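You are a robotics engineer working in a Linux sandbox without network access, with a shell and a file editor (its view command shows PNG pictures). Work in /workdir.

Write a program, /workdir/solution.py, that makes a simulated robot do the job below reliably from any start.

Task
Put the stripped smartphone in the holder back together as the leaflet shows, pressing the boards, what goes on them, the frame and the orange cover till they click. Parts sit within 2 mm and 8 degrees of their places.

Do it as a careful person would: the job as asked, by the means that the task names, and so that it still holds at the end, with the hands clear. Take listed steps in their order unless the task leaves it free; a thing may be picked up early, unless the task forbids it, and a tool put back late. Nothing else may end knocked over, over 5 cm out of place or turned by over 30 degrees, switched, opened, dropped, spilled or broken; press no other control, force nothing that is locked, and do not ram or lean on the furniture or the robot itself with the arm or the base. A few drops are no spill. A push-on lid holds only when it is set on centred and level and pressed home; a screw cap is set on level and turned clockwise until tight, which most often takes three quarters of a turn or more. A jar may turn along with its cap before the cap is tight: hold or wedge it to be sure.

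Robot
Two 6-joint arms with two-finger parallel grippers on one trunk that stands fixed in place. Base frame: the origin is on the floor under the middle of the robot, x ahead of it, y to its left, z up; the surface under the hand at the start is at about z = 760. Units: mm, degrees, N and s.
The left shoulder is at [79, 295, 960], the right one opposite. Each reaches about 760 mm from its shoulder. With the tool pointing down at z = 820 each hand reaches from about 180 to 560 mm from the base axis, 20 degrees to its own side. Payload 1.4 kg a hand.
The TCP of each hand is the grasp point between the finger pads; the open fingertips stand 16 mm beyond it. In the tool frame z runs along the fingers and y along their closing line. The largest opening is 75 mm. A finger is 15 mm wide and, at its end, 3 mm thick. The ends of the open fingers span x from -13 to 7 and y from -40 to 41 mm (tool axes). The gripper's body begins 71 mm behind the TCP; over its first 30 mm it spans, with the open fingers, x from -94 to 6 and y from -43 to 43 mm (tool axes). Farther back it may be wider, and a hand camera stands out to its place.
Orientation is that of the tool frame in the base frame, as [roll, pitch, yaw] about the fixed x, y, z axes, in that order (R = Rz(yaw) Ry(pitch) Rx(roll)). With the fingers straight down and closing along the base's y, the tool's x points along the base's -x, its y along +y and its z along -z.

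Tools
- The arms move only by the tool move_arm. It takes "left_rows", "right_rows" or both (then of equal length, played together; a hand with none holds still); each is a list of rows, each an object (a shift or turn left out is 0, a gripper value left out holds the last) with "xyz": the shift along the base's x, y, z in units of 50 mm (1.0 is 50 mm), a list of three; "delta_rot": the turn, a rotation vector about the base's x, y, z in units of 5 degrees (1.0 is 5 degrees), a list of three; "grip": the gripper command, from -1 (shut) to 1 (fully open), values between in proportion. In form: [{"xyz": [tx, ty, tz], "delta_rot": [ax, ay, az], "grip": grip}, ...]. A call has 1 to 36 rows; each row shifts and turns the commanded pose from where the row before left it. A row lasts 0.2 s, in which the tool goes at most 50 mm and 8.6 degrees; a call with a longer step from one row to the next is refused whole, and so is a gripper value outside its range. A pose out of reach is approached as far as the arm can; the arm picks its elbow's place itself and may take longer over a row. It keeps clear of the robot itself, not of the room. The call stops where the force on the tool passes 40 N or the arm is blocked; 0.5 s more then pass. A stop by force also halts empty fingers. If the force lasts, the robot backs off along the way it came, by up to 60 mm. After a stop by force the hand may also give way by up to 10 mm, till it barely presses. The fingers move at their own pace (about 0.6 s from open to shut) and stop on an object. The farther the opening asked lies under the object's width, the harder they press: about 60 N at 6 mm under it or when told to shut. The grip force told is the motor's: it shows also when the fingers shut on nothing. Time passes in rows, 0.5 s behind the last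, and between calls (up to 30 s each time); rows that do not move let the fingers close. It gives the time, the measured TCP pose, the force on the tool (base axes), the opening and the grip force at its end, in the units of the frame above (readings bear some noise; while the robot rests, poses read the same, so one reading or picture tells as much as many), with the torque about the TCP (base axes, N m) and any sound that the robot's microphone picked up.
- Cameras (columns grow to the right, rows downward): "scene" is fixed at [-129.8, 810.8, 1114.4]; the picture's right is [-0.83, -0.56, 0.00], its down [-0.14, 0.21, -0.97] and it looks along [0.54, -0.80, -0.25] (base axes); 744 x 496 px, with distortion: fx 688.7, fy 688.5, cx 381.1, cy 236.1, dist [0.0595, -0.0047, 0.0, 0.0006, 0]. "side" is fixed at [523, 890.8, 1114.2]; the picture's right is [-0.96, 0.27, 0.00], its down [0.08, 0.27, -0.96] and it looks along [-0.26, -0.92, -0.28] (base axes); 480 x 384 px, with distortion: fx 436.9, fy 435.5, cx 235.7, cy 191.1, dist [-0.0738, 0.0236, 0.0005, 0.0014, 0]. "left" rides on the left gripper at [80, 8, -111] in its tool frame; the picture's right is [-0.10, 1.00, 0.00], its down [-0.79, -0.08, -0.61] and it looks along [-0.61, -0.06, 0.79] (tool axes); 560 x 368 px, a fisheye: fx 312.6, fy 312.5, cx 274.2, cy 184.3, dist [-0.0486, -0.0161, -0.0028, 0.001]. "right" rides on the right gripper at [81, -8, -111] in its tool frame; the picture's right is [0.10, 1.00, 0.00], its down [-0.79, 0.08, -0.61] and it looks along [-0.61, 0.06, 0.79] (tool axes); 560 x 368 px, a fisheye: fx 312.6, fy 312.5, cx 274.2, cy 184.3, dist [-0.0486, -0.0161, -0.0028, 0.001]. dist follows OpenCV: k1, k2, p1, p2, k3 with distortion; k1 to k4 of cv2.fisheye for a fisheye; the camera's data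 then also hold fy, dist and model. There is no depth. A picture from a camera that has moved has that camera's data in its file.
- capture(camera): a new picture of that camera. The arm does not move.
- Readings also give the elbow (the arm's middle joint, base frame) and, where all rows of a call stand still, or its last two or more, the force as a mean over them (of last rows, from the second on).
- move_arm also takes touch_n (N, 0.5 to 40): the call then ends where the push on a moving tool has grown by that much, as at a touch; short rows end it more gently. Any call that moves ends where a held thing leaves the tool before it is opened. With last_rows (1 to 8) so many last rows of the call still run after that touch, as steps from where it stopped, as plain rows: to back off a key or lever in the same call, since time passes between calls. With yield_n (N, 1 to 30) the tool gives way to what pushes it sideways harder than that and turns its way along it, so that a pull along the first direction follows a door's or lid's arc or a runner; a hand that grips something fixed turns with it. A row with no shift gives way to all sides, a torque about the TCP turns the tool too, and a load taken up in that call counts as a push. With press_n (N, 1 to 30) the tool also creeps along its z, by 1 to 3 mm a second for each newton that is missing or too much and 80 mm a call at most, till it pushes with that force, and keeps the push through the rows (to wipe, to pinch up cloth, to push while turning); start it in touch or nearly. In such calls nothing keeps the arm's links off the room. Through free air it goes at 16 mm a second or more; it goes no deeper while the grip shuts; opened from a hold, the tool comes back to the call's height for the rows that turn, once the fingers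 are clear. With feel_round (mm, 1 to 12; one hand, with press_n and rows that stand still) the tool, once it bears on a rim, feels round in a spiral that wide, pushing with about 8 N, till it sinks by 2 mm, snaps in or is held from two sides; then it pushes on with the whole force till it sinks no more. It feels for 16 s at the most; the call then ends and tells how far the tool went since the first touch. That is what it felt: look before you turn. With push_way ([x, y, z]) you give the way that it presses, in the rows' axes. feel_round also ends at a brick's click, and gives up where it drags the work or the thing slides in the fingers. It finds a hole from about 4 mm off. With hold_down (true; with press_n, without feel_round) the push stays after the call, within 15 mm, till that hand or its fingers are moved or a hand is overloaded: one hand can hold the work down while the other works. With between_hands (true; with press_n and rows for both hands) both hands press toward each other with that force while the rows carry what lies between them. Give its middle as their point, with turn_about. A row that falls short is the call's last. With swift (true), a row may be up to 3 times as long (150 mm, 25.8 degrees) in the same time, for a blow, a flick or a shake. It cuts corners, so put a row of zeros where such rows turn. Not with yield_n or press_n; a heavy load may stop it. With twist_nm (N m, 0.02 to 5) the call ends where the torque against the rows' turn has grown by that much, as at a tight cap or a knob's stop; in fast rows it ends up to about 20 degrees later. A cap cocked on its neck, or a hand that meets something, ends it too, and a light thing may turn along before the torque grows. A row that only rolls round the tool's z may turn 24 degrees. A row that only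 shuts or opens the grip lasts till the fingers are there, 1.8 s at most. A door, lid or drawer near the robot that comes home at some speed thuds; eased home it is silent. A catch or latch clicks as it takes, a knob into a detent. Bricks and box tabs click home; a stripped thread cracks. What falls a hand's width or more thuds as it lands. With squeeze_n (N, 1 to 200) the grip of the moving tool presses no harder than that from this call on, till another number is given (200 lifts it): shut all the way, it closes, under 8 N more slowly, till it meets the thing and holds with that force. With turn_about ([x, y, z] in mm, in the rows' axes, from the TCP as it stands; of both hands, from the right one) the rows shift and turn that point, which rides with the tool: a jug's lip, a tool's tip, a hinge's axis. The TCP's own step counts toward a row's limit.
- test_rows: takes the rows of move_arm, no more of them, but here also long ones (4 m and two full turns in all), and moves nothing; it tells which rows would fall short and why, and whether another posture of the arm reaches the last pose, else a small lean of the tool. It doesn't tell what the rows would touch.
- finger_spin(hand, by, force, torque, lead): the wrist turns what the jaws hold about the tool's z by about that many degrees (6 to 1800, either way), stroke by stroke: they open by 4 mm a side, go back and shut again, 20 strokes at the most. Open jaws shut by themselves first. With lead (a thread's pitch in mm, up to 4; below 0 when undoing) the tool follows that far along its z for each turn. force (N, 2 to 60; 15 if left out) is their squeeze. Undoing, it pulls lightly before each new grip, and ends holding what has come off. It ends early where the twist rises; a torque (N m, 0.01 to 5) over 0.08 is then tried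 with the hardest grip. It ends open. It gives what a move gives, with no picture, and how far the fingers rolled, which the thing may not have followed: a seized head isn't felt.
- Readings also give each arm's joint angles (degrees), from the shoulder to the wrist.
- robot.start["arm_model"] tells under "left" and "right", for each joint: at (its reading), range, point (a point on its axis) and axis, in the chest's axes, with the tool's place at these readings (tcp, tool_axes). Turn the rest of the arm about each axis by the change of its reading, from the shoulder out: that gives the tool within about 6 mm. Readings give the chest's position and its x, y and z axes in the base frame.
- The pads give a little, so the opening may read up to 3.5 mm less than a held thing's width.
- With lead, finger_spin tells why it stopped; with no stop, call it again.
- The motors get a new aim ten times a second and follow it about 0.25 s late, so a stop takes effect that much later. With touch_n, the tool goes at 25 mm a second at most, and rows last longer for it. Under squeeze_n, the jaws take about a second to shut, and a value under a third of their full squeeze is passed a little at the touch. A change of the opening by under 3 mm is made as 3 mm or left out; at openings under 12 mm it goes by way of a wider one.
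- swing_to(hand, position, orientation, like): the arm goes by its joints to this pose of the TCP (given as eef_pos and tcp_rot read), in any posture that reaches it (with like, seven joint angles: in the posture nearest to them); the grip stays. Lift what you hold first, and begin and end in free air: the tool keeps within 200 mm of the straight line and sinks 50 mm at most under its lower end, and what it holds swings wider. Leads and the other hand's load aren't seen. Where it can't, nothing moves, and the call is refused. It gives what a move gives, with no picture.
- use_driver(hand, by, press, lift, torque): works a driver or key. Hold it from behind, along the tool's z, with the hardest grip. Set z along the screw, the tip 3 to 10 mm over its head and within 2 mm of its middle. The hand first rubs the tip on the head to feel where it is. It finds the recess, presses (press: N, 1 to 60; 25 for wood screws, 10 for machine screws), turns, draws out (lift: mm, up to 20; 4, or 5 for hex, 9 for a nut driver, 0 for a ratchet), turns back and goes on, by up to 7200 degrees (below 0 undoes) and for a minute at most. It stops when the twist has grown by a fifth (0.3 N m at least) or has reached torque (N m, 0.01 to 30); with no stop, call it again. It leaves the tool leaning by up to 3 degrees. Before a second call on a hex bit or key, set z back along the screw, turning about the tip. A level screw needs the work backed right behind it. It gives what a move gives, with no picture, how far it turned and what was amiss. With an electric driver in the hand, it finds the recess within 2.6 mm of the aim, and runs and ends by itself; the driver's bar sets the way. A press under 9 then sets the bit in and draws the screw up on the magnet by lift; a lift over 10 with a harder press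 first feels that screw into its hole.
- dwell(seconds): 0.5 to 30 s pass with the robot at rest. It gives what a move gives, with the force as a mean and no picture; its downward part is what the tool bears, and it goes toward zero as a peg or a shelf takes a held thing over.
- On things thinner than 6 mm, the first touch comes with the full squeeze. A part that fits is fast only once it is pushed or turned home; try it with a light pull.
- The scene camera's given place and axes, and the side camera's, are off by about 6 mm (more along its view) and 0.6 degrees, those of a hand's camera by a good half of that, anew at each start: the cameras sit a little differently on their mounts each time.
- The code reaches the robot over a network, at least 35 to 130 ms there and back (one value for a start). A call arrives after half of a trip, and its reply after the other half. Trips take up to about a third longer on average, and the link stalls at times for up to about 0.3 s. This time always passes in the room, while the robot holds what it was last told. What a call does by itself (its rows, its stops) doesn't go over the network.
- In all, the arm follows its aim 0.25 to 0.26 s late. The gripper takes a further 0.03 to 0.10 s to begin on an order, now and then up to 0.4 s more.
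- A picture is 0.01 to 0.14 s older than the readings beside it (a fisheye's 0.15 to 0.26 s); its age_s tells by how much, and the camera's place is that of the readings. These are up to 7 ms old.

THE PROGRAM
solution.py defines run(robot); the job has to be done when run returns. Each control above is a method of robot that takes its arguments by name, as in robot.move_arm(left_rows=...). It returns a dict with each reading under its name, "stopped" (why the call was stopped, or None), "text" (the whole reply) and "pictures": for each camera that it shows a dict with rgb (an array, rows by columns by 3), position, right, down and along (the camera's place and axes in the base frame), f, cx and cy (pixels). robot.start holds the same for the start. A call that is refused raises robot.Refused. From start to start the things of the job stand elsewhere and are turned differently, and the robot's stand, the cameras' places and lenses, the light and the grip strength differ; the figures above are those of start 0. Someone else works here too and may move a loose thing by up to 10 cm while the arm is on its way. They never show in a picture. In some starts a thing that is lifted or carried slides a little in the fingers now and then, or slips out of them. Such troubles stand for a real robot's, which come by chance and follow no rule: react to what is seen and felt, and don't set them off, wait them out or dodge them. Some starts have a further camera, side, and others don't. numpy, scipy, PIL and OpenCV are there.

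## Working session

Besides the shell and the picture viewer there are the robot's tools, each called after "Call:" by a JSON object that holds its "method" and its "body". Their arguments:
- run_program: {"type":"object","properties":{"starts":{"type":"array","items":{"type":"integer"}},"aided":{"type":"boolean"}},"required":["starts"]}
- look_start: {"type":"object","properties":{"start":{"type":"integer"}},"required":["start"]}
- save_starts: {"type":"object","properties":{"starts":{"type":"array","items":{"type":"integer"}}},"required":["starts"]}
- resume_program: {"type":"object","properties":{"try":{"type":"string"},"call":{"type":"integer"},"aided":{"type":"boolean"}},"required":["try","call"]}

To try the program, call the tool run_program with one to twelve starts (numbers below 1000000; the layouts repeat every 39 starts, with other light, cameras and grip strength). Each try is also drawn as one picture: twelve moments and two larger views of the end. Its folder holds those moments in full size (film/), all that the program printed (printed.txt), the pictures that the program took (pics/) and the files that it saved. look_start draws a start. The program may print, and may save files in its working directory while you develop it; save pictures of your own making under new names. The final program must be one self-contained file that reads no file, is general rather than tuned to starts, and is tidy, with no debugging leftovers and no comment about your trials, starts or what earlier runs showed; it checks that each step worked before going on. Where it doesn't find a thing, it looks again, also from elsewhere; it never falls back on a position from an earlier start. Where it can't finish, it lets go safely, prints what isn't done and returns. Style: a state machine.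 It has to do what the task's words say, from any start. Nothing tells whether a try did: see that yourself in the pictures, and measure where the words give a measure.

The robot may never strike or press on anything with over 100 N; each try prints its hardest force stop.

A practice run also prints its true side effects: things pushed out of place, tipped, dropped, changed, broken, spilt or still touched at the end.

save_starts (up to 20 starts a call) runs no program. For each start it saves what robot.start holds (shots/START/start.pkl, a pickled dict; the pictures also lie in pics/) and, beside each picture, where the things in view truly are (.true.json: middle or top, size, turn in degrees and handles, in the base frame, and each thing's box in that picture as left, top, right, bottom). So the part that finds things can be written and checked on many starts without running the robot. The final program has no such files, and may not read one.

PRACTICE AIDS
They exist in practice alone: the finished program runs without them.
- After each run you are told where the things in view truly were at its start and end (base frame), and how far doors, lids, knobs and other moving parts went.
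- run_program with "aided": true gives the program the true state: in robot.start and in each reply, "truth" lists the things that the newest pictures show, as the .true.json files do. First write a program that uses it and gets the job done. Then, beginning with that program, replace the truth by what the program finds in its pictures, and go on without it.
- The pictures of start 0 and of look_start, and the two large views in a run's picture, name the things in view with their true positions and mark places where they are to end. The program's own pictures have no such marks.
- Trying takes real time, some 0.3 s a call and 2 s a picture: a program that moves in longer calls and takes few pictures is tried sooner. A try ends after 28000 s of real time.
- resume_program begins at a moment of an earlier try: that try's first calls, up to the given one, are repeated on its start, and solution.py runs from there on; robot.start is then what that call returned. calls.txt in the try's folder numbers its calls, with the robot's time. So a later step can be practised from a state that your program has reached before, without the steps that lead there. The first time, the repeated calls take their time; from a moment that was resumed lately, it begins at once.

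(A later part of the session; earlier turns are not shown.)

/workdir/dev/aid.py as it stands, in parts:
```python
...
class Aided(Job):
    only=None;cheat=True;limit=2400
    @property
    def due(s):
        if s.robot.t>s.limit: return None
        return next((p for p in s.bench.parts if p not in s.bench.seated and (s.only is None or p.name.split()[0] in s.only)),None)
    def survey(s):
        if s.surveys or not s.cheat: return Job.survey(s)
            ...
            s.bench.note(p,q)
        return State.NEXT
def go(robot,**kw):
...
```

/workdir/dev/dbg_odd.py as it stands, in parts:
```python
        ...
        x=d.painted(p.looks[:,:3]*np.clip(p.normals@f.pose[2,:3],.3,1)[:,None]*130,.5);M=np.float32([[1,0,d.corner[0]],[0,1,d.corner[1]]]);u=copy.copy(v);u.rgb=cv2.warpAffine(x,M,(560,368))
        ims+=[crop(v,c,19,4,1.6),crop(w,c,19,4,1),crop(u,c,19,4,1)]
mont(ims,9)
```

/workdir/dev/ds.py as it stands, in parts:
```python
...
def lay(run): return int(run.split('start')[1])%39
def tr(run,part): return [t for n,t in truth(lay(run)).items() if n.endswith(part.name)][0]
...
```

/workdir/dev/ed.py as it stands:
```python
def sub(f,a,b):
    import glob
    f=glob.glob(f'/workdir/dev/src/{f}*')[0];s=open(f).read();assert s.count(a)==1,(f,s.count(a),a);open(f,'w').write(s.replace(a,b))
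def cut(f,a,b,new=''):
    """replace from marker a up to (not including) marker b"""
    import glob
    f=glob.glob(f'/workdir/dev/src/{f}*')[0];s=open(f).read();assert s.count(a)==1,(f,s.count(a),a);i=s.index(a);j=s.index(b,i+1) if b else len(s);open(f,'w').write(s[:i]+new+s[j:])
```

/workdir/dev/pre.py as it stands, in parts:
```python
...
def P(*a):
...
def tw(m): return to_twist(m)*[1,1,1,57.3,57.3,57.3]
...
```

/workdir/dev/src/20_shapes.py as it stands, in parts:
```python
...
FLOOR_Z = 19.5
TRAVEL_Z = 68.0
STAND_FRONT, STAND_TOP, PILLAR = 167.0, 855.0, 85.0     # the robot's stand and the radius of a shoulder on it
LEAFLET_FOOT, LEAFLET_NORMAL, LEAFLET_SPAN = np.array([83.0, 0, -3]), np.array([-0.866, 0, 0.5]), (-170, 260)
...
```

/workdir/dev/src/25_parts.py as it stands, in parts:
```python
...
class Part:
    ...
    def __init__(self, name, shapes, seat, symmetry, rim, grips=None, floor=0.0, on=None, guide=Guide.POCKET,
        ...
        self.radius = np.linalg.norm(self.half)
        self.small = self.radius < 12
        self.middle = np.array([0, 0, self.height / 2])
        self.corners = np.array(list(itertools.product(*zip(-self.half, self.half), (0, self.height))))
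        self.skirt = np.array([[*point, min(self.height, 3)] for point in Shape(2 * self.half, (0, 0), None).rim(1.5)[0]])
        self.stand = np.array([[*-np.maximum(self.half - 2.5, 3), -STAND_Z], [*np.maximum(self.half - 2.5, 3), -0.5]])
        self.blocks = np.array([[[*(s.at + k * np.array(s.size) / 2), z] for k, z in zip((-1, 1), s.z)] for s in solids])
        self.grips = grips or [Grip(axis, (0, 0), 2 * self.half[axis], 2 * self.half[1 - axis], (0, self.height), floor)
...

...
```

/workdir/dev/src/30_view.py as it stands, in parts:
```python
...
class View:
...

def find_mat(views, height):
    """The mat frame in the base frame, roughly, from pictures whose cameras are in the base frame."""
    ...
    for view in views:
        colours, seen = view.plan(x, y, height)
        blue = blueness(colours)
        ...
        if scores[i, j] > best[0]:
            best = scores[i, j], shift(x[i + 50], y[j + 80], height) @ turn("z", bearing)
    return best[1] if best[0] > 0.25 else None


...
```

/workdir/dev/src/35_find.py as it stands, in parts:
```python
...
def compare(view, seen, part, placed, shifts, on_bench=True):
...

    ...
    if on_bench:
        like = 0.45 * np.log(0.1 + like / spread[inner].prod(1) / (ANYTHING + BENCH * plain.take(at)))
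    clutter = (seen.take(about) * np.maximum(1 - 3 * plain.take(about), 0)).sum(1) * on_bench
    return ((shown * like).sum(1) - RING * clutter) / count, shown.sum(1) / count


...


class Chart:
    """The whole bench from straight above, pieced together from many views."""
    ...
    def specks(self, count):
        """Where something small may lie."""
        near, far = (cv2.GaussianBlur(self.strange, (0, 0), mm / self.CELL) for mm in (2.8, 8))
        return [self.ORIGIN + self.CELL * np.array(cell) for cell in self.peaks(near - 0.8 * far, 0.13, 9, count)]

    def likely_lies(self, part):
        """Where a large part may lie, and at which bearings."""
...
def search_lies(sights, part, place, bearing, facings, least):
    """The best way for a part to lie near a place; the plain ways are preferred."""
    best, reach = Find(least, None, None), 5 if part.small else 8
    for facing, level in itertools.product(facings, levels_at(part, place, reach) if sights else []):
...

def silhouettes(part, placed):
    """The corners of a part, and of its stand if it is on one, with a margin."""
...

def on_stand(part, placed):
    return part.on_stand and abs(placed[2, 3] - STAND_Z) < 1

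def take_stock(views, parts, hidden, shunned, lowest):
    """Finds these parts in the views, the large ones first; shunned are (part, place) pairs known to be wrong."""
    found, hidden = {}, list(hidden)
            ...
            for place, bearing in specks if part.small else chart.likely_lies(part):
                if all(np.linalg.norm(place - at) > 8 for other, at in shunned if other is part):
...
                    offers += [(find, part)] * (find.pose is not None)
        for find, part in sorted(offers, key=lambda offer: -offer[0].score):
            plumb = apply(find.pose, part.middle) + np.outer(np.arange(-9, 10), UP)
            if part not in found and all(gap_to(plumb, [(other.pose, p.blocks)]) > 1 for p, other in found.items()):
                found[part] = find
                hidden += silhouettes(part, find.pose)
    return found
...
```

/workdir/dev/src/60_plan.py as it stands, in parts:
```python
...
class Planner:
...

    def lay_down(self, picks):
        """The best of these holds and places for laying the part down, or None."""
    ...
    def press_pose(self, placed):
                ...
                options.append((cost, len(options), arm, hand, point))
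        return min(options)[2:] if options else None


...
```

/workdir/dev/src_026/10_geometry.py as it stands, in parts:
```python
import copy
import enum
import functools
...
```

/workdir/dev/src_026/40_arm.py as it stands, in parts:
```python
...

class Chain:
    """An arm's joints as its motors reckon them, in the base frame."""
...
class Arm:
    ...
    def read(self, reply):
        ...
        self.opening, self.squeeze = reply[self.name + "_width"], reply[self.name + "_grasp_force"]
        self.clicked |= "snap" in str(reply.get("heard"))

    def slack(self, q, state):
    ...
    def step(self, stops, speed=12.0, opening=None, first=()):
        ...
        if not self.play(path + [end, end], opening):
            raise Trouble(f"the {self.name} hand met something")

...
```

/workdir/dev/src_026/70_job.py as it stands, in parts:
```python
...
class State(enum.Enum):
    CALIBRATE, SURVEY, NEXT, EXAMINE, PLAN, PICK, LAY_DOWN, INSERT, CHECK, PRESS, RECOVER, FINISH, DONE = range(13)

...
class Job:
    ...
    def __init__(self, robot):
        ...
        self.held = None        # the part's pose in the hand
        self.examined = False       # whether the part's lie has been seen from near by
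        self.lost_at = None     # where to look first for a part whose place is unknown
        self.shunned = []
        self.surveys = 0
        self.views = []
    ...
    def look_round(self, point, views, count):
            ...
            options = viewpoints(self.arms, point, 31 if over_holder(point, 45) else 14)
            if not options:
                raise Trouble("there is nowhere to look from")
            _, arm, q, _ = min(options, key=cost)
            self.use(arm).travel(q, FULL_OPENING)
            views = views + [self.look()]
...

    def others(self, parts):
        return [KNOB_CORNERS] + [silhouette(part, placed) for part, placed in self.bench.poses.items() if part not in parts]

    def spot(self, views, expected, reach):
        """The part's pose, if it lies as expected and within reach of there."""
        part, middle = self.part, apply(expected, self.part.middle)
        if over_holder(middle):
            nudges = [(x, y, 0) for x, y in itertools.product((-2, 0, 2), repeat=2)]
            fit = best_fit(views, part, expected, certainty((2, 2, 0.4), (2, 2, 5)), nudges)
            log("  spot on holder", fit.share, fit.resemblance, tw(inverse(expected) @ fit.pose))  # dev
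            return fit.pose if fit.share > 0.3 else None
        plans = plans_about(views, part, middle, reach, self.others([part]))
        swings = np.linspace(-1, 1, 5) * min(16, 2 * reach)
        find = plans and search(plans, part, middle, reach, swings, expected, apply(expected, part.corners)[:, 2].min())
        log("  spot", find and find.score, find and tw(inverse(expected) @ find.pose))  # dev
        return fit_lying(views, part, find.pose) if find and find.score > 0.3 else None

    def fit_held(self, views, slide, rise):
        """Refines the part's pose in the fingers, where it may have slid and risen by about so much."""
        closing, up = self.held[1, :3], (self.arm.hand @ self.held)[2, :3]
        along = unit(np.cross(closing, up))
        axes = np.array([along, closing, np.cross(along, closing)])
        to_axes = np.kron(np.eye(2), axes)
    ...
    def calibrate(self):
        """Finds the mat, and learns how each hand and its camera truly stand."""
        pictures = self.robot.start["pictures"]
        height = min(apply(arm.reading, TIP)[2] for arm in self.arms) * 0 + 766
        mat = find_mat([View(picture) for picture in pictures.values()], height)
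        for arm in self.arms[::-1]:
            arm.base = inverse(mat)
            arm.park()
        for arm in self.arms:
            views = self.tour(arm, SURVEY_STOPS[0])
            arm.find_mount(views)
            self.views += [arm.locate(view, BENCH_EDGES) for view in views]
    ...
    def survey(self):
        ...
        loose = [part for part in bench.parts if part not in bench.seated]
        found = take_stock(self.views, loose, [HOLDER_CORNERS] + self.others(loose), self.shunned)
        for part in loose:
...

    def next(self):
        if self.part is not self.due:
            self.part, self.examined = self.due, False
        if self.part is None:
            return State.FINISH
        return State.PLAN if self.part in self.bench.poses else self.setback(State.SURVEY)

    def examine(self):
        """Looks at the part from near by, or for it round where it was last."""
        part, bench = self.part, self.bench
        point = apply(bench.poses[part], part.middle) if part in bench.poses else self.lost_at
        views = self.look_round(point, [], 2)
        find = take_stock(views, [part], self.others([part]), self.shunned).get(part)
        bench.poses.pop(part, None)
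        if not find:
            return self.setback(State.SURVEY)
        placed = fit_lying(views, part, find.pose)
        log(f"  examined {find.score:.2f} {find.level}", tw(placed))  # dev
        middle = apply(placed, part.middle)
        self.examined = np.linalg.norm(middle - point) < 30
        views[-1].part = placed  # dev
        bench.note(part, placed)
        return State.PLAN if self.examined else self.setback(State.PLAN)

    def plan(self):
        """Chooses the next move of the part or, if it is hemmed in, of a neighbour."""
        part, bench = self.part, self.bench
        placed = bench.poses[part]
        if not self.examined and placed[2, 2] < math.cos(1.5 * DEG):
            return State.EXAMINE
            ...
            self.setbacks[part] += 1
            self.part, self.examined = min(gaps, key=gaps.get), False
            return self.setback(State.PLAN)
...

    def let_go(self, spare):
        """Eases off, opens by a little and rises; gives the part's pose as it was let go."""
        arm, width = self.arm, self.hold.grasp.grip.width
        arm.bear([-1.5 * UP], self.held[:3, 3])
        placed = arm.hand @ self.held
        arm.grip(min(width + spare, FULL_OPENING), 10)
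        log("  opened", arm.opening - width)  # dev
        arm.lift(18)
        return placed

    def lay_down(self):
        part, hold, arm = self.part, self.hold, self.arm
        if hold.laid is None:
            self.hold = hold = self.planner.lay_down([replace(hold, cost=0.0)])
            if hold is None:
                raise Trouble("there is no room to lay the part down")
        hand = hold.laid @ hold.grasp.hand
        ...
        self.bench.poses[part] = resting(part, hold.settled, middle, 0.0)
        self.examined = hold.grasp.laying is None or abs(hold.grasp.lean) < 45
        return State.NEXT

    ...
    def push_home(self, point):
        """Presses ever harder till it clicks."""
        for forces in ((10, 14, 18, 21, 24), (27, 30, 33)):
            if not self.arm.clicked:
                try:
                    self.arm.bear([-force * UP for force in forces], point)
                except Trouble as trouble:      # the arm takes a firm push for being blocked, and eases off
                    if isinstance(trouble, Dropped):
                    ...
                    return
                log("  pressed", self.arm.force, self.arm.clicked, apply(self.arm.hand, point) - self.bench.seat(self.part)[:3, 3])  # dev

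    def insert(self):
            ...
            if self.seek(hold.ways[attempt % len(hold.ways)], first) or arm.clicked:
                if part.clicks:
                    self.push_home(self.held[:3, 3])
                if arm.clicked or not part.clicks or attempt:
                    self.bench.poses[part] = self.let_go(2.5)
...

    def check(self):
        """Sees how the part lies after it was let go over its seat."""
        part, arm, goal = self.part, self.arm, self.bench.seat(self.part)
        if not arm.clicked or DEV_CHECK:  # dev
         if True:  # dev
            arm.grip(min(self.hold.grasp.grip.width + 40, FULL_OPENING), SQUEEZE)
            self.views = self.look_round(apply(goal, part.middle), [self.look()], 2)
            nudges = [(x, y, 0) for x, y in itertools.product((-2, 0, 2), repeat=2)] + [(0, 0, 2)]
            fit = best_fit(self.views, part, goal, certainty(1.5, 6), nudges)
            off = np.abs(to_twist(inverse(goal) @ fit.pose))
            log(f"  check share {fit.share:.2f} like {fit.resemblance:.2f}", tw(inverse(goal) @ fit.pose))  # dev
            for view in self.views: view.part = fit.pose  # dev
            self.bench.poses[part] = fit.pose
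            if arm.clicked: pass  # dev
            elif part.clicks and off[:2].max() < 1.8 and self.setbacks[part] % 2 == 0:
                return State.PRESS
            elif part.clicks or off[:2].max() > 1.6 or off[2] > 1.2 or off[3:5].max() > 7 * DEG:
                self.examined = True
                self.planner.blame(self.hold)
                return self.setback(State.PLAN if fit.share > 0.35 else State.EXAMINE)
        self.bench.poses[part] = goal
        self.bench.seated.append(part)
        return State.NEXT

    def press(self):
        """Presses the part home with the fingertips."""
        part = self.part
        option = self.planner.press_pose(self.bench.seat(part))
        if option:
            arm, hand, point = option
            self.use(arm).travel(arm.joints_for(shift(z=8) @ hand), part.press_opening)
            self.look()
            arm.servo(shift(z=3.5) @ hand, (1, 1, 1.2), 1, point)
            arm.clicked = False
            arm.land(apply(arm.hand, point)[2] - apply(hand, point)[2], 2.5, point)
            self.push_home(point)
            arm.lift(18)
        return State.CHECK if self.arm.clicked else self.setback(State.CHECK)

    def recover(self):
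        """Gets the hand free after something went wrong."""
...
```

```bash
cd /workdir/dev; cat > /tmp/e.py <<'E'
import sys; sys.path.insert(0,'/workdir/dev')
from ed import *
sub('40','''        self.clicked |= "snap" in str(reply.get("heard"))
''','''        heard = str(reply.get("heard"))
        if "snap" in heard or "pop" in heard:
            self.clicked = heard.rfind("snap") > heard.rfind("pop")
''')
sub('20','TRAVEL_Z = 68.0','TRAVEL_Z = 68.0\nMAT_HEIGHT = 760 - TABLE_Z       # over the floor, roughly')
sub('35','def find_mat(views, height):','def find_mat(views, height):') if 0 else None
sub('30','def find_mat(views, height):','def find_mat(views):')
sub('30','view.plan(x, y, height)','view.plan(x, y, MAT_HEIGHT)')
sub('30','shift(x[i + 50], y[j + 80], height)','shift(x[i + 50], y[j + 80], MAT_HEIGHT)')
cut('70','    def others(self','    def fit_held','''    def others(self, parts):
        """The outlines of the holder and of all but these parts."""
        stands = [apply(placed, part.stand_corners) for part, placed in self.bench.stands.items() if part not in parts
                  or not on_stand(part, self.bench.poses.get(part, np.eye(4)))]
        return [HOLDER_CORNERS, KNOB_CORNERS, *stands, *(silhouette(part, placed) for part, placed in self.bench.poses.items()
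                                                         if part not in parts)]

    def spot(self, views, expected, reach):
        """The part's pose, if it lies as expected and within reach of there."""
        part, middle = self.part, apply(expected, self.part.middle)
        if over_holder(middle):
            nudges = [(x, y, 0) for x, y in itertools.product((-2, 0, 2), repeat=2)]
            fit = best_fit(views, part, expected, certainty((2, 2, 0.4), (2, 2, 5)), nudges)
            log("  spot on holder", fit.share, fit.resemblance, tw(inverse(expected) @ fit.pose))  # dev
            return fit.pose if fit.share > 0.3 else None
        sights, swing = best_sights(sights_of(views, self.others([part])), part, middle), min(6, 80 / part.radius)
        find = sights and search(sights, part, middle, reach, swing * np.arange(-4, 5, 2), swing, expected,
                                 apply(expected, part.corners)[:, 2].min())
        log("  spot", find and find.score, find and tw(inverse(expected) @ find.pose))  # dev
        return fit_lying(views, part, find.pose) if find and find.score > 0.1 else None

''')
cut('35','def silhouettes','def on_stand','''def silhouette(part, placed):
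    """A part's corners, with a margin."""
    return apply(placed, part.corners + np.sign(part.corners - part.middle) * [1.5, 1.5, 0.5])


''')
sub('35','hidden += silhouettes(part, find.pose)','hidden += [silhouette(part, find.pose)] + [apply(find.pose, part.stand_corners)] * on_stand(part, find.pose)')
sub('35','return part.on_stand and abs(placed[2, 3] - STAND_Z) < 1','return part.on_stand and bool(abs(placed[2, 3] - STAND_Z) < 1)')
sub('25','''        self.blocks = np.array(''','''        self.stand_corners = np.array(list(itertools.product(*self.stand.T)))
        self.blocks = np.array(''')
cut('70','        pictures = self.robot.start["pictures"]','        for arm in self.arms[::-1]:','''        pictures = self.robot.start["pictures"]
        if self.setbacks[None]:
            pictures = {name: self.robot.capture(camera=name)["pictures"][name] for name in pictures}
        mat = find_mat([View(picture) for picture in pictures.values()])
        if mat is None:
            for arm in self.arms:
                arm.play(arm.ramp([arm.aim + (arm.rest - arm.aim) / 3]))
            return self.setback(State.CALIBRATE)
''')
cut('70','        found = take_stock(self.views, loose','    def next(self)','''        found = take_stock(self.views, loose, self.others(loose), self.shunned, -0.4)
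        for part, find in found.items():
            log(f"  found {part.name} {find.score:.2f} {find.level}", tw(find.pose))  # dev
            bench.note(part, find.pose)
        self.doubtful = {part for part, find in found.items() if find.score < 0.45 or find.pose[2, 2] < math.cos(1.5 * DEG)}
        return State.NEXT

''')
cut('70','    def next(self)','    def plan(self)','''    def next(self):
        self.part = self.due
        if self.part is None:
            return State.FINISH
        return State.PLAN if self.part in self.bench.poses else self.setback(State.SURVEY)

    def examine(self):
        """Looks at the part from near by, or for it round where it was last."""
        part, bench = self.part, self.bench
        point = apply(bench.poses[part], part.middle) if part in bench.poses else self.lost_at
        views = self.look_round(point, [], 3)
        find = take_stock(views, [part], self.others([part]), self.shunned, 0.2).get(part)
        bench.poses.pop(part, None)
        if not find or np.linalg.norm(apply(find.pose, part.middle) - point) > 15:
            self.shunned += [(part, point[:2])] * (part in self.doubtful)
            log("  not here", point, find and (find.score, tw(find.pose)))  # dev
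            if find and find.score > 0.45:
                bench.note(part, find.pose)
                self.doubtful.add(part)
            return self.setback(State.NEXT)
        bench.note(part, fit_lying(views, part, find.pose))
        self.doubtful.discard(part)
        log(f"  examined {find.score:.2f} {find.level}", tw(bench.poses[part]))  # dev
        for view in views: view.part = bench.poses[part]  # dev
        return State.PLAN

''')
sub('70','''        if not self.examined and placed[2, 2] < math.cos(1.5 * DEG):''','''        if part in self.doubtful:''')
sub('70','''            self.part, self.examined = min(gaps, key=gaps.get), False''','''            self.part = min(gaps, key=gaps.get)''')
sub('70','''        self.examined = hold.grasp.laying is None or abs(hold.grasp.lean) < 45
''','''        if hold.grasp.laying and abs(hold.grasp.lean) > 45:
            self.doubtful.add(part)
''')
sub('70','''        self.examined = False       # whether the part's lie has been seen from near by
''','''        self.doubtful = set()       # the parts whose lie has to be seen from near by
        self.touches = []       # what the fingertips have done to the part since it was set down
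''')
sub('70','''        self.shunned = []
''','''        self.shunned = []       # parts with places where they only seemed to be
''')
cut('70','    def let_go','    def lay_down','''    def let_go(self, spare):
        """Eases off, opens by a little and rises; gives the part's pose as it was let go."""
        arm, width = self.arm, self.hold.grasp.grip.width
        if arm.clicked:     # a firm grip would lever it out again
            arm.gripped = None
            arm.play([arm.aim], squeeze_n=2)
        with contextlib.suppress(Blocked):
            arm.bear([-1.5 * UP], self.held[:3, 3])
        placed = arm.hand @ self.held
        arm.grip(min(width + spare, FULL_OPENING), 10)
        log("  opened", arm.opening - width)  # dev
        arm.lift(18)
        self.touches = []
        return placed

''')
sub('10','import copy\n','import contextlib\nimport copy\n')
sub('40','''class Chain:''','''class Blocked(Trouble):
    """The hand has met something, or takes its own firm push for that; it has eased off."""


class Chain:''')
s=open('/workdir/dev/src/40_arm.py').read().replace('raise Trouble(f"the {self.name} hand met something")','raise Blocked(f"the {self.name} hand met something")');open('/workdir/dev/src/40_arm.py','w').write(s)
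cut('70','            if not self.arm.clicked:\n                try:','                log("  pressed"','''            if not self.arm.clicked:
                with contextlib.suppress(Blocked):
                    self.arm.bear([-force * UP for force in forces], point)
''')
sub('70','''((10, 14, 18, 21, 24), (27, 30, 33))''','''((10, 14, 18, 21, 24), (24, 27, 30, 32))''')
sub('70','''                if part.clicks:
                    self.push_home(self.held[:3, 3])
                if arm.clicked or not part.clicks or attempt:''','''                firm = part.clicks and not part.thin
                if firm:
                    self.push_home(self.held[:3, 3])
                if arm.clicked or not firm or attempt:''')
sub('25','''        self.small = self.radius < 12
''','''        self.small = self.radius < 12
        self.thin = self.small and self.height < 4      # it doesn't stand out of the fingers far enough to be pressed in them
''')
cut('70','    def check(self)','    def recover','''    def check(self):
        """Sees how the part lies after it was let go over its seat, and what is still to be done to it."""
        part, arm, goal = self.part, self.arm, self.bench.seat(self.part)
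        if arm.clicked and not DEV_CHECK: return self.seated()  # dev
        arm.grip(min(2 * part.radius + 40, FULL_OPENING), SQUEEZE)
        views = self.look_round(apply(goal, part.middle), [self.look()], 2)
        nudges = [(x, y, 0) for x, y in itertools.product((-2, 0, 2), repeat=2)] + [(0, 0, 2)]
        fit = best_fit(views, part, goal, certainty(1.5, 6), nudges)
        off = to_twist(inverse(goal) @ fit.pose)
        aside, tilt, turned = np.abs(off[:2]).max(), np.abs(off[3:5]).max() / DEG, abs(off[5]) / DEG
        log(f"  check share {fit.share:.2f} like {fit.resemblance:.2f}", tw(inverse(goal) @ fit.pose))  # dev
        for view in views: view.part = fit.pose  # dev
        self.bench.poses[part] = fit.pose
        if arm.clicked or fit.share > 0.35 and not part.clicks and aside < 1.3 and off[2] < 0.85 and tilt < min(7, 90 / part.radius):
            return self.seated()
        if fit.share < 0.35:
            return self.setback(State.EXAMINE)
        if aside < 3.5 and turned < min(10, 120 / part.radius) and len(self.touches) < 4:
            if part.clicks and aside < 1.3 + 0.7 * (part.guide is not Guide.POCKET) and self.touches[-1:] != [State.PRESS]:
                return State.PRESS
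            if part.guide is Guide.POCKET:
                return State.RUB
        self.planner.blame(self.hold)
        return self.setback(State.PLAN)

    def seated(self):
        self.bench.poses[self.part] = self.bench.seat(self.part)
        self.bench.seated.append(self.part)
        return State.NEXT

    def touch(self, state):
        """Sets the fingertips lightly on the part as it lies over its seat; gives the point of the hand that bears."""
        part, placed = self.part, self.bench.seat(self.part)
        self.touches.append(state)
        placed[:2, 3] = self.bench.poses[part][:2, 3]
        arm, hand, point = self.planner.press_pose(placed)
        self.use(arm).travel(arm.joints_for(shift(z=8) @ hand), part.press_opening)
        self.look()
        arm.servo(shift(z=4) @ hand, (1, 1, 1.2), 1, point)
        arm.clicked = False
        arm.land(apply(arm.hand, point)[2] - apply(hand, point)[2], 2.7, point)
        return point

    def rub(self):
        """Draws a part that rides on its seat's rim into the seat with the fingertips."""
        off = to_twist(inverse(self.bench.seat(self.part)) @ self.bench.poses[self.part])
        lean = off[:2] + 0.5 * self.part.half * [-off[4], off[3]]       # it rides up on the side to which it is off
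        way, point = -lean / np.abs(lean).max(), self.touch(State.RUB)
        start = apply(self.arm.hand, point)
        for force in (1.5, 2.3, 3.1, 3.9, 4.7):
            self.arm.bear([[*force * way, -DRAG_LOAD]], point)
            log("  rubbed", way, apply(self.arm.hand, point) - start)  # dev
            if np.linalg.norm((apply(self.arm.hand, point) - start)[:2]) > 3.5:
                break
        self.arm.lift(18)
        return State.CHECK

    def press(self):
        """Presses the part home with the fingertips."""
        self.push_home(self.touch(State.PRESS))
        self.arm.lift(18)
        return State.CHECK

''')
sub('70','CHECK, PRESS, RECOVER, FINISH, DONE = range(13)','CHECK, RUB, PRESS, RECOVER, FINISH, DONE = range(14)')
sub('60','''        return min(options)[2:] if options else None
''','''        if not options:
            raise Trouble("no hand reaches the part to press it")
        return min(options)[2:]
''')
E
python /tmp/e.py; python -c "import pre"; sed -i 's/return State.NEXT$/s.doubtful={p for p,q in s.bench.poses.items() if q[2,2]<.999};return State.NEXT/' aid.py; cat t_plan.py; cat /workdir/solution.py
```

```text
from pre import *
from cam import O
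def true_pose(part,TR):
    t=[t for n,t in TR.items() if n.endswith(part.name)][0]
    z=6.8 if part.on_stand else t['foot_top_z'][0]-766
    return shift(*t['w'][:2],z)@turn('z',t['yaw']+90),t['tilt']
def stub(s):
    st=pickle.load(open(f'/workdir/shots/{s}/start.pkl','rb'))
    arms=[Arm(devrun.Stub(st),n) for n in('left','right')]
    for a in arms:a.base=inverse(shift(O[s][0]-15,O[s][1]-135,766))
    b=Bench();TR=truth(s)
    for p in b.parts:
        q,tilt=true_pose(p,TR)
        if tilt>60: q=resting(p,q@turn('x',90 if tilt<130 else 180),q[:2,3],q[2,3])
        elif tilt>2: q=resting(p,q,q[:2,3],None)
        b.note(p,q)
    return arms,b
d=lambda h:h and (*h.kind,round(float(h.cost),1),h.opening)+(() if h.laid is None else('->',*h.settled[:2,3].round().tolist(),round(heading(h.settled)),quarter_turns(h.settled)))
if __name__=='__main__':
  for s in map(int,sys.argv[1:]):
    arms,b=stub(s);print('start',s,O[s]);T=time.time()
    for p in b.parts:
        t=time.time();pl=Planner(b,arms,p);out=[]
        for k in range(5):
            h=pl.next_move();out.append(d(h))
            if not h or h.laid is None: break
            b.note(p,h.settled)
        if len(out)>1 or not h or h.cost>3: print(f'  {p.name:18}',len(pl.holds),*out,round(time.time()-t,1))
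        b.poses[p]=b.seat(p)
    print('  time',round(time.time()-T))
import sys; sys.path.insert(0,'/workdir/dev')
import aid
def run(robot):
    aid.S.DEV_CHECK=True
    s=aid.devrun.startno()%39
    A='headphone selfie earpiece vibration charging loudspeaker';B='logic sim shield wide main battery link'
    aid.go(robot,only=(B if s in(11,26,29,20,12,19) else A).split(),limit=560)
```

```bash
cd /workdir/dev; cat > /tmp/e.py <<'E'
import sys; sys.path.insert(0,'/workdir/dev')
from ed import *
cut('70','        stands = [apply(placed, part.stand_corners)','        return [HOLDER_CORNERS','''        stands = [apply(placed, part.stand_corners) for part, placed in self.bench.stands.items() if part not in parts]
''')
sub('70','self.others([part]), self.shunned, 0.2)','self.others([part]), [], 0.25 - 0.05 * self.setbacks[part])')
sub('70','self.shunned += [(part, point[:2])] * (part in self.doubtful)','self.shunned.append((part, point[:2]))')
cut('35','                if all(np.linalg.norm(place - at)','        for find, part in sorted(offers','''                find = search_lies(best_sights(sights, part, place), part, place, bearing, part.facings(odd), least)
                find.score -= 0.3 * sum(other is part and np.linalg.norm(place - at) < 10 for other, at in shunned)
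                if DEBUG and find.pose is not None: print(odd, part.name, place, round(find.score, 2), find.level, find.pose[2, :3])  # dev
                offers += [(find, part)] * int(find.score > least)
''')
sub('35','shunned are (part, place) pairs known to be wrong.','shunned are (part, place) pairs that have proved wrong.')
E
python /tmp/e.py; python t_stock.py 026_start24 026_start18 026_start29 026_start38; python - <<'E'
s=open('/workdir/dev/aid.py').read()
s=s.replace("    def survey(s):","""    skipped=()
    def setback(s,then):
        if s.part and s.setbacks[s.part]>=s.most and not s.arm.gripped and 'board' not in s.part.name:
            P('SKIP',s.part.name);s.skipped+=(s.part,);s.arm.lift(10) if apply(s.arm.hand,TIP)[2]<45 else 0;return State.NEXT
        return Job.setback(s,then)
    def survey(s):""").replace("p not in s.bench.seated and","p not in s.bench.seated and p not in s.skipped and").replace("limit=2400","limit=2400;most=6")
open('/workdir/dev/aid.py','w').write(s)
E
cat > /workdir/solution.py <<'E'
import sys; sys.path.insert(0,'/workdir/dev')
import aid
def run(robot):
    aid.go(robot,cheat=False,limit=1900)
E
rm -rf src_027; cp -r src src_027
```

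```text
026_start24 12 cpu 34 37 55 89 47 95 80 142 63 58 61 103 171 58 110 146 167
    headphone module [  6. 341.  -2.] e 2.2 dz -1.1 dy 28 tilt 180/90 sc 0.37
    WRONG [-154.  158.    3.]vibration motor [ 45. 136.   3.] e 199.9 dz -0.5 dy 11 tilt 180/0 sc 0.47
    link strip [-130.  138.    3.] e 6.2 dz -0.2 dy -0 tilt 0/0 sc 0.58
026_start18 12 cpu 28 107 81 61 -2 76 78 138 105 38 75 107 169 82 119 124 157
    WRONG [-180.  296.    3.]vibration motor [  83. -231.   -1.] e 589.3 dz 3.5 dy 11 tilt 0/90 sc -0.02
026_start29 12 cpu 29 96 55 37 80 82 77 132 72 -- 76 110 167 94 101 101 149
    MISSING wide camera [-201.   46.   -1.] tilt 90
026_start38 12 cpu 32 98 57 53 85 65 75 141 93 56 61 40 162 94 119 128 169
    earpiece [-208. -145.   -3.] e 1.6 dz 0.5 dy 7 tilt 90/180 sc 0.53
```

```bash
cd /workdir/dev; python - <<'E'
from ds import *
ims=[]
for run,n in (('026_start29','wide'),('026_start18','vib'),('026_start24','vib')):
    V=views(run);parts=make_parts();TR=truth(lay(run));p=[p for p in parts if p.name.startswith(n)][0];c=tr(run,p)['w']
    F=take_stock(V,[o for o in parts if o is not p],[HOLDER_CORNERS,KNOB_CORNERS],[],0)
    hid=[silhouette(o,f.pose) for o,f in F.items()]+[apply(f.pose,o.stand_corners) for o,f in F.items() if o.on_stand]
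    SG=sights_of(V,[HOLDER_CORNERS,KNOB_CORNERS]+hid);ch=Chart(SG);print(c,[tuple(map(int,s)) for s in ch.specks(12)])
    print([round(float(search_lies(best_sights(SG,p,s),p,s,0,p.facings(True),-.9).score),2) for s in ch.specks(12)])
    ims.append(ch.strange[::-1,::-1]*255)
cv2.imwrite('/tmp/a.png',np.uint8(cv2.resize(np.vstack(ims),None,fx=2.5,fy=2.5,interpolation=cv2.INTER_NEAREST)))
E
```

```text
[-201.   46.   -1.] [(2, -380), (-180, 296), (-180, 250), (4, 362), (92, 272), (-180, 268), (-180, 310), (110, 324), (-180, 278), (24, 358), (-28, 370), (-202, 48)]
[-0.7, -0.52, -0.57, -0.12, -0.57, -0.64, -0.63, -0.82, -0.65, -0.03, 0.22, 0.22]
[  83. -231.   -1.] [(82, -230), (-180, 296), (-180, 250), (92, 272), (110, 330), (-88, -332), (-82, -346), (-180, 268), (110, 340), (-180, 308), (108, 322), (-80, -354)]
[-0.08, -0.02, -0.09, -0.72, -0.69, -0.71, -0.58, -0.16, -0.75, -0.23, -0.7, -0.34]
[ 45. 136.   3.] [(-156, 160), (-180, 250), (-180, 296), (92, 272), (-180, 268), (-180, 310), (110, 322), (-180, 278), (100, 274), (-2, -328), (110, 338), (-14, 328)]
[0.47, -0.15, -0.14, -0.31, -0.21, -0.26, -0.85, -0.3, -0.45, -0.44, -0.77, -0.76]
```

View /tmp/a.png

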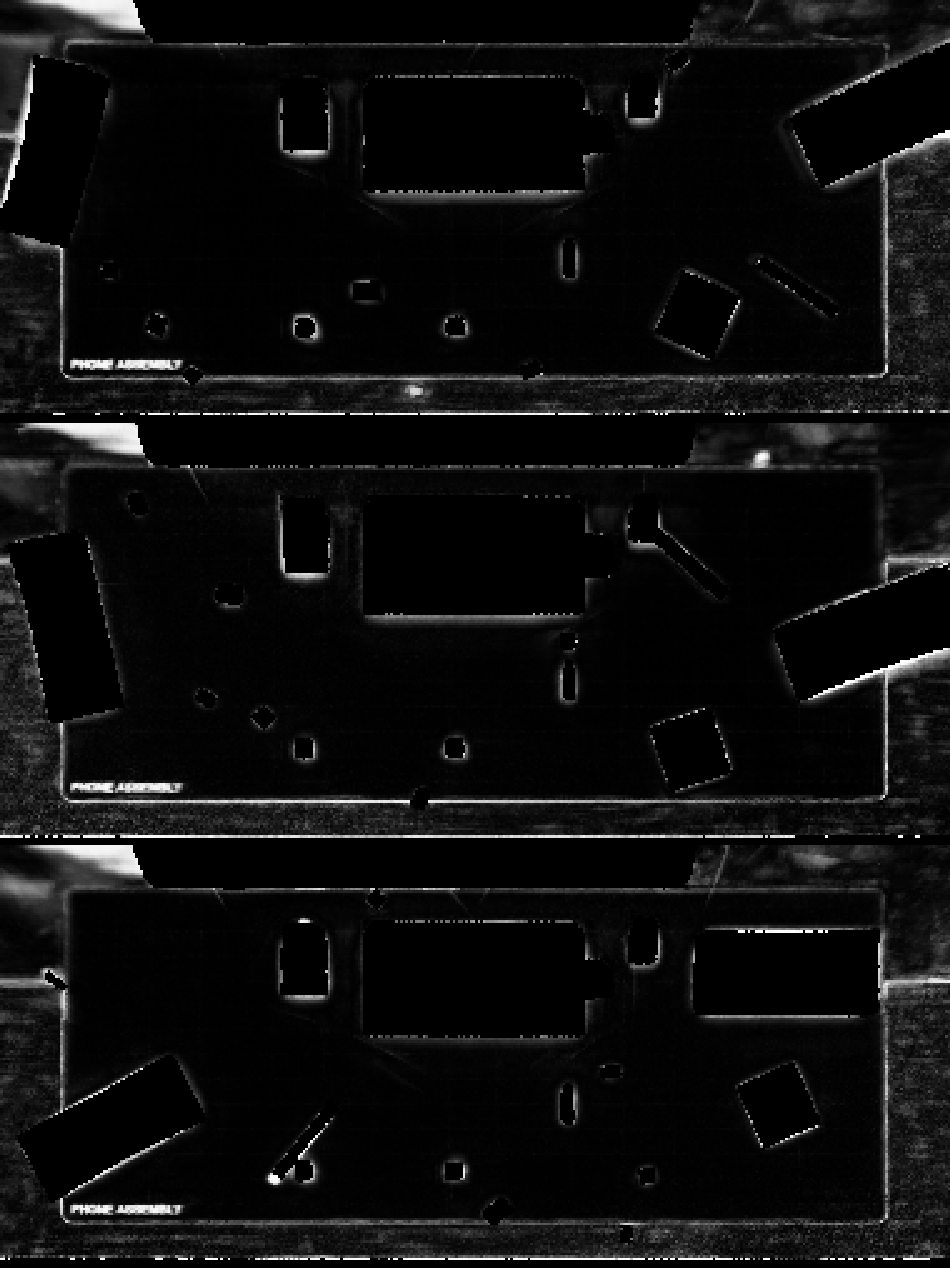

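```bash
cd /workdir/dev; cat > /tmp/e.py <<'E'
import sys; sys.path.insert(0,'/workdir/dev')
from ed import *
cut('35','        near, far = (cv2.GaussianBlur(self.strange','    def likely_lies','''        smooth = cv2.GaussianBlur(self.strange, (0, 0), 4 / self.CELL)
        xx, xy, yy = (cv2.Sobel(smooth, -1, *order, ksize=3) for order in ((2, 0), (1, 1), (0, 2)))
        roundness = -(xx + yy) / 2 - 0.8 * np.hypot((xx - yy) / 2, xy)
        return [self.ORIGIN + self.CELL * np.array(cell) for cell in self.peaks(roundness, 0.035, 9, count)]

''')
sub('35','np.sign(part.corners - part.middle) * [1.5, 1.5, 0.5])','np.sign(part.corners - part.middle) * [1, 1, 0.4] * (1.2 + part.radius / 30))')
sub('35','5 if part.small else 8','5 if part.small else 10')
E
python /tmp/e.py; (python t_stock.py '026*' '025*' > /tmp/o1 2>&1 & python t_stock.py '023*' '021*' > /tmp/o2 2>&1; wait); cat /tmp/o1 /tmp/o2 | grep -B1 "^  " | grep -v "^--"
```

```text
026_start11 12 cpu 32 61 78 98 85 70 70 143 94 29 43 110 155 83 116 119 128
    wide camera [-204.  211.   -1.] e 1.1 dz 0.0 dy -7 tilt 90/90 sc 0.29
026_start14 12 cpu 32 124 12 85 76 91 81 150 96 39 57 116 176 106 129 127 164
    selfie camera [-194.  167.    0.] e 0.7 dz 0.2 dy -6 tilt 43/44 sc 0.12
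026_start15 12 cpu 28 81 82 92 33 90 74 136 68 60 46 100 140 68 124 136 162
    vibration motor [-193. -178.   -1.] e 0.9 dz -0.1 dy 1 tilt 90/90 sc 0.33
026_start18 12 cpu 29 104 81 61 -1 76 78 139 107 37 77 107 169 82 119 124 157
    WRONG [-180.  296.    3.]vibration motor [  83. -231.   -1.] e 589.0 dz 3.5 dy 11 tilt 0/90 sc -0.01
026_start19 12 cpu 28 98 68 94 83 87 80 142 90 38 70 99 150 103 103 93 121
    wide camera [63. 86.  3.] e 2.7 dz -0.4 dy -18 tilt 0/0 sc 0.38
026_start20 12 cpu 28 110 85 78 73 77 75 145 101 71 75 40 161 74 117 129 134
    loudspeaker [ -48. -334.    1.] e 4.6 dz -4.4 dy 12 tilt 180/30 sc 0.40
026_start24 12 cpu 33 68 55 89 22 95 80 139 53 58 61 103 171 48 110 146 167
    WRONG [-153.  158.    3.]headphone module [  6. 341.  -2.] e 242.8 dz 4.9 dy -56 tilt 180/90 sc 0.68
    WRONG [  9. 343.  -3.]vibration motor [ 45. 136.   3.] e 210.6 dz -6.5 dy 11 tilt 0/0 sc 0.22
    WRONG [-121.  131.    3.]link strip [-130.  138.    3.] e 11.7 dz -0.2 dy -1 tilt 0/0 sc 0.48
026_start26 12 cpu 28 111 73 70 91 80 77 144 108 60 36 128 174 104 120 104 150
    main camera [-60. 338.   0.] e 1.3 dz -0.0 dy -2 tilt 90/90 sc 0.36
026_start29 12 cpu 31 97 55 40 80 82 77 134 73 22 76 109 167 94 101 101 149
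    wide camera [-201.   46.   -1.] e 1.0 dz 0.0 dy 0 tilt 90/90 sc 0.22
026_start3 12 cpu 29 101 80 94 41 94 83 143 100 51 77 70 169 95 119 138 150
    loudspeaker [-197.   29.    0.] e 0.5 dz 0.4 dy 3 tilt 23/21 sc 0.70
026_start38 12 cpu 33 100 57 53 85 65 75 142 95 56 61 40 162 94 119 128 169
    earpiece [-208. -145.   -3.] e 1.6 dz 0.5 dy 7 tilt 90/180 sc 0.53
025_start27 12 cpu 27 110 86 99 91 91 73 145 92 65 38 126 176 62 127 150 107
    rear cover [  67. -301.    2.] e 6.5 dz 3.2 dy -5 tilt 0/6 sc 1.07
025_start5 12 cpu 33 84 65 68 70 86 75 122 84 56 69 85 9 76 119 140 67
    battery [-159. -218.    3.] e 0.8 dz -0.1 dy -1 tilt 0/0 sc 0.09
023_start40 12 cpu 28 83 49 64 100 96 86 152 86 71 82 80 158 107 111 123 143
    selfie camera [70. 46.  3.] e 2.1 dz -0.5 dy 27 tilt 0/0 sc 0.49
023_start46 12 cpu 28 89 86 60 84 95 82 153 103 37 74 117 167 99 127 69 150
    wide camera [64. 28.  3.] e 1.3 dz -0.4 dy 27 tilt 0/0 sc 0.37
021_start32 12 cpu 28 99 74 92 81 74 70 149 105 6 58 124 173 57 122 148 141
    wide camera [ 76. 270.   3.] e 1.3 dz -0.4 dy 11 tilt 0/0 sc 0.06
021_start8 11 cpu 30 112 67 71 76 83 69 119 100 61 71 121 166 17 117 95 142
    WRONG [104. 295.  -3.]link strip [-193.  -45.    0.] e 451.0 dz -3.2 dy -34 tilt 0/5 sc 0.17
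```

```bash
cd /workdir/dev; python - <<'E'
import sys; sys.path.insert(0,'/workdir/dev')
from ed import *
sub('35','RING * clutter','(1.0 if part.small else 0.4) * clutter')
sub('35','ANYTHING, BENCH, RING = 150, 3000, 1.0\n\n\n','')
sub('35','(ANYTHING + BENCH * plain.take(at))','(150 + 3000 * plain.take(at))')
E
sed -i 's/crop(v,c,19,4,1.6),crop(w,c,19,4,1),crop(u,c,19,4,1)/crop(v,c,H,K,1.3),crop(w,c,H,K,1),crop(u,c,H,K,1)/; s/^ims=\[\]/ims=[];H,K=(76,1) if "link" in sys.argv[1] else (19,4)/' dbg_odd.py; python dbg_odd.py 021_start8:link 024_start8:link 025_start5:batt 024_start5:batt 026_start24:link
```

```text
021_start8:link [-193.  -45.    0.] 3 0.48 None (array([-192.58,  -45.98,    2.04]), array([-0.44,  0.11,  0.89])) speck 0.33269912
024_start8:link [-193.  -45.    0.] 3 0.45 -6.0 (array([-193.28,  -43.46,   -3.23]), array([0., 0., 1.])) speck 0.3189957
025_start5:batt [-159. -218.    3.] 3 0.09 0.0 (array([-159.  , -218.8 ,    2.92]), array([0., 0., 1.])) speck 0.059228897
024_start5:batt [-159. -218.    3.] 3 0.1 0.0 (array([-159.  , -218.8 ,    2.92]), array([0., 0., 1.])) speck 0.06040591
026_start24:link [-130.  138.    3.] 3 0.89 0.0 (array([-129.86,  138.56,    2.77]), array([0., 0., 1.])) speck 0.49384114
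```

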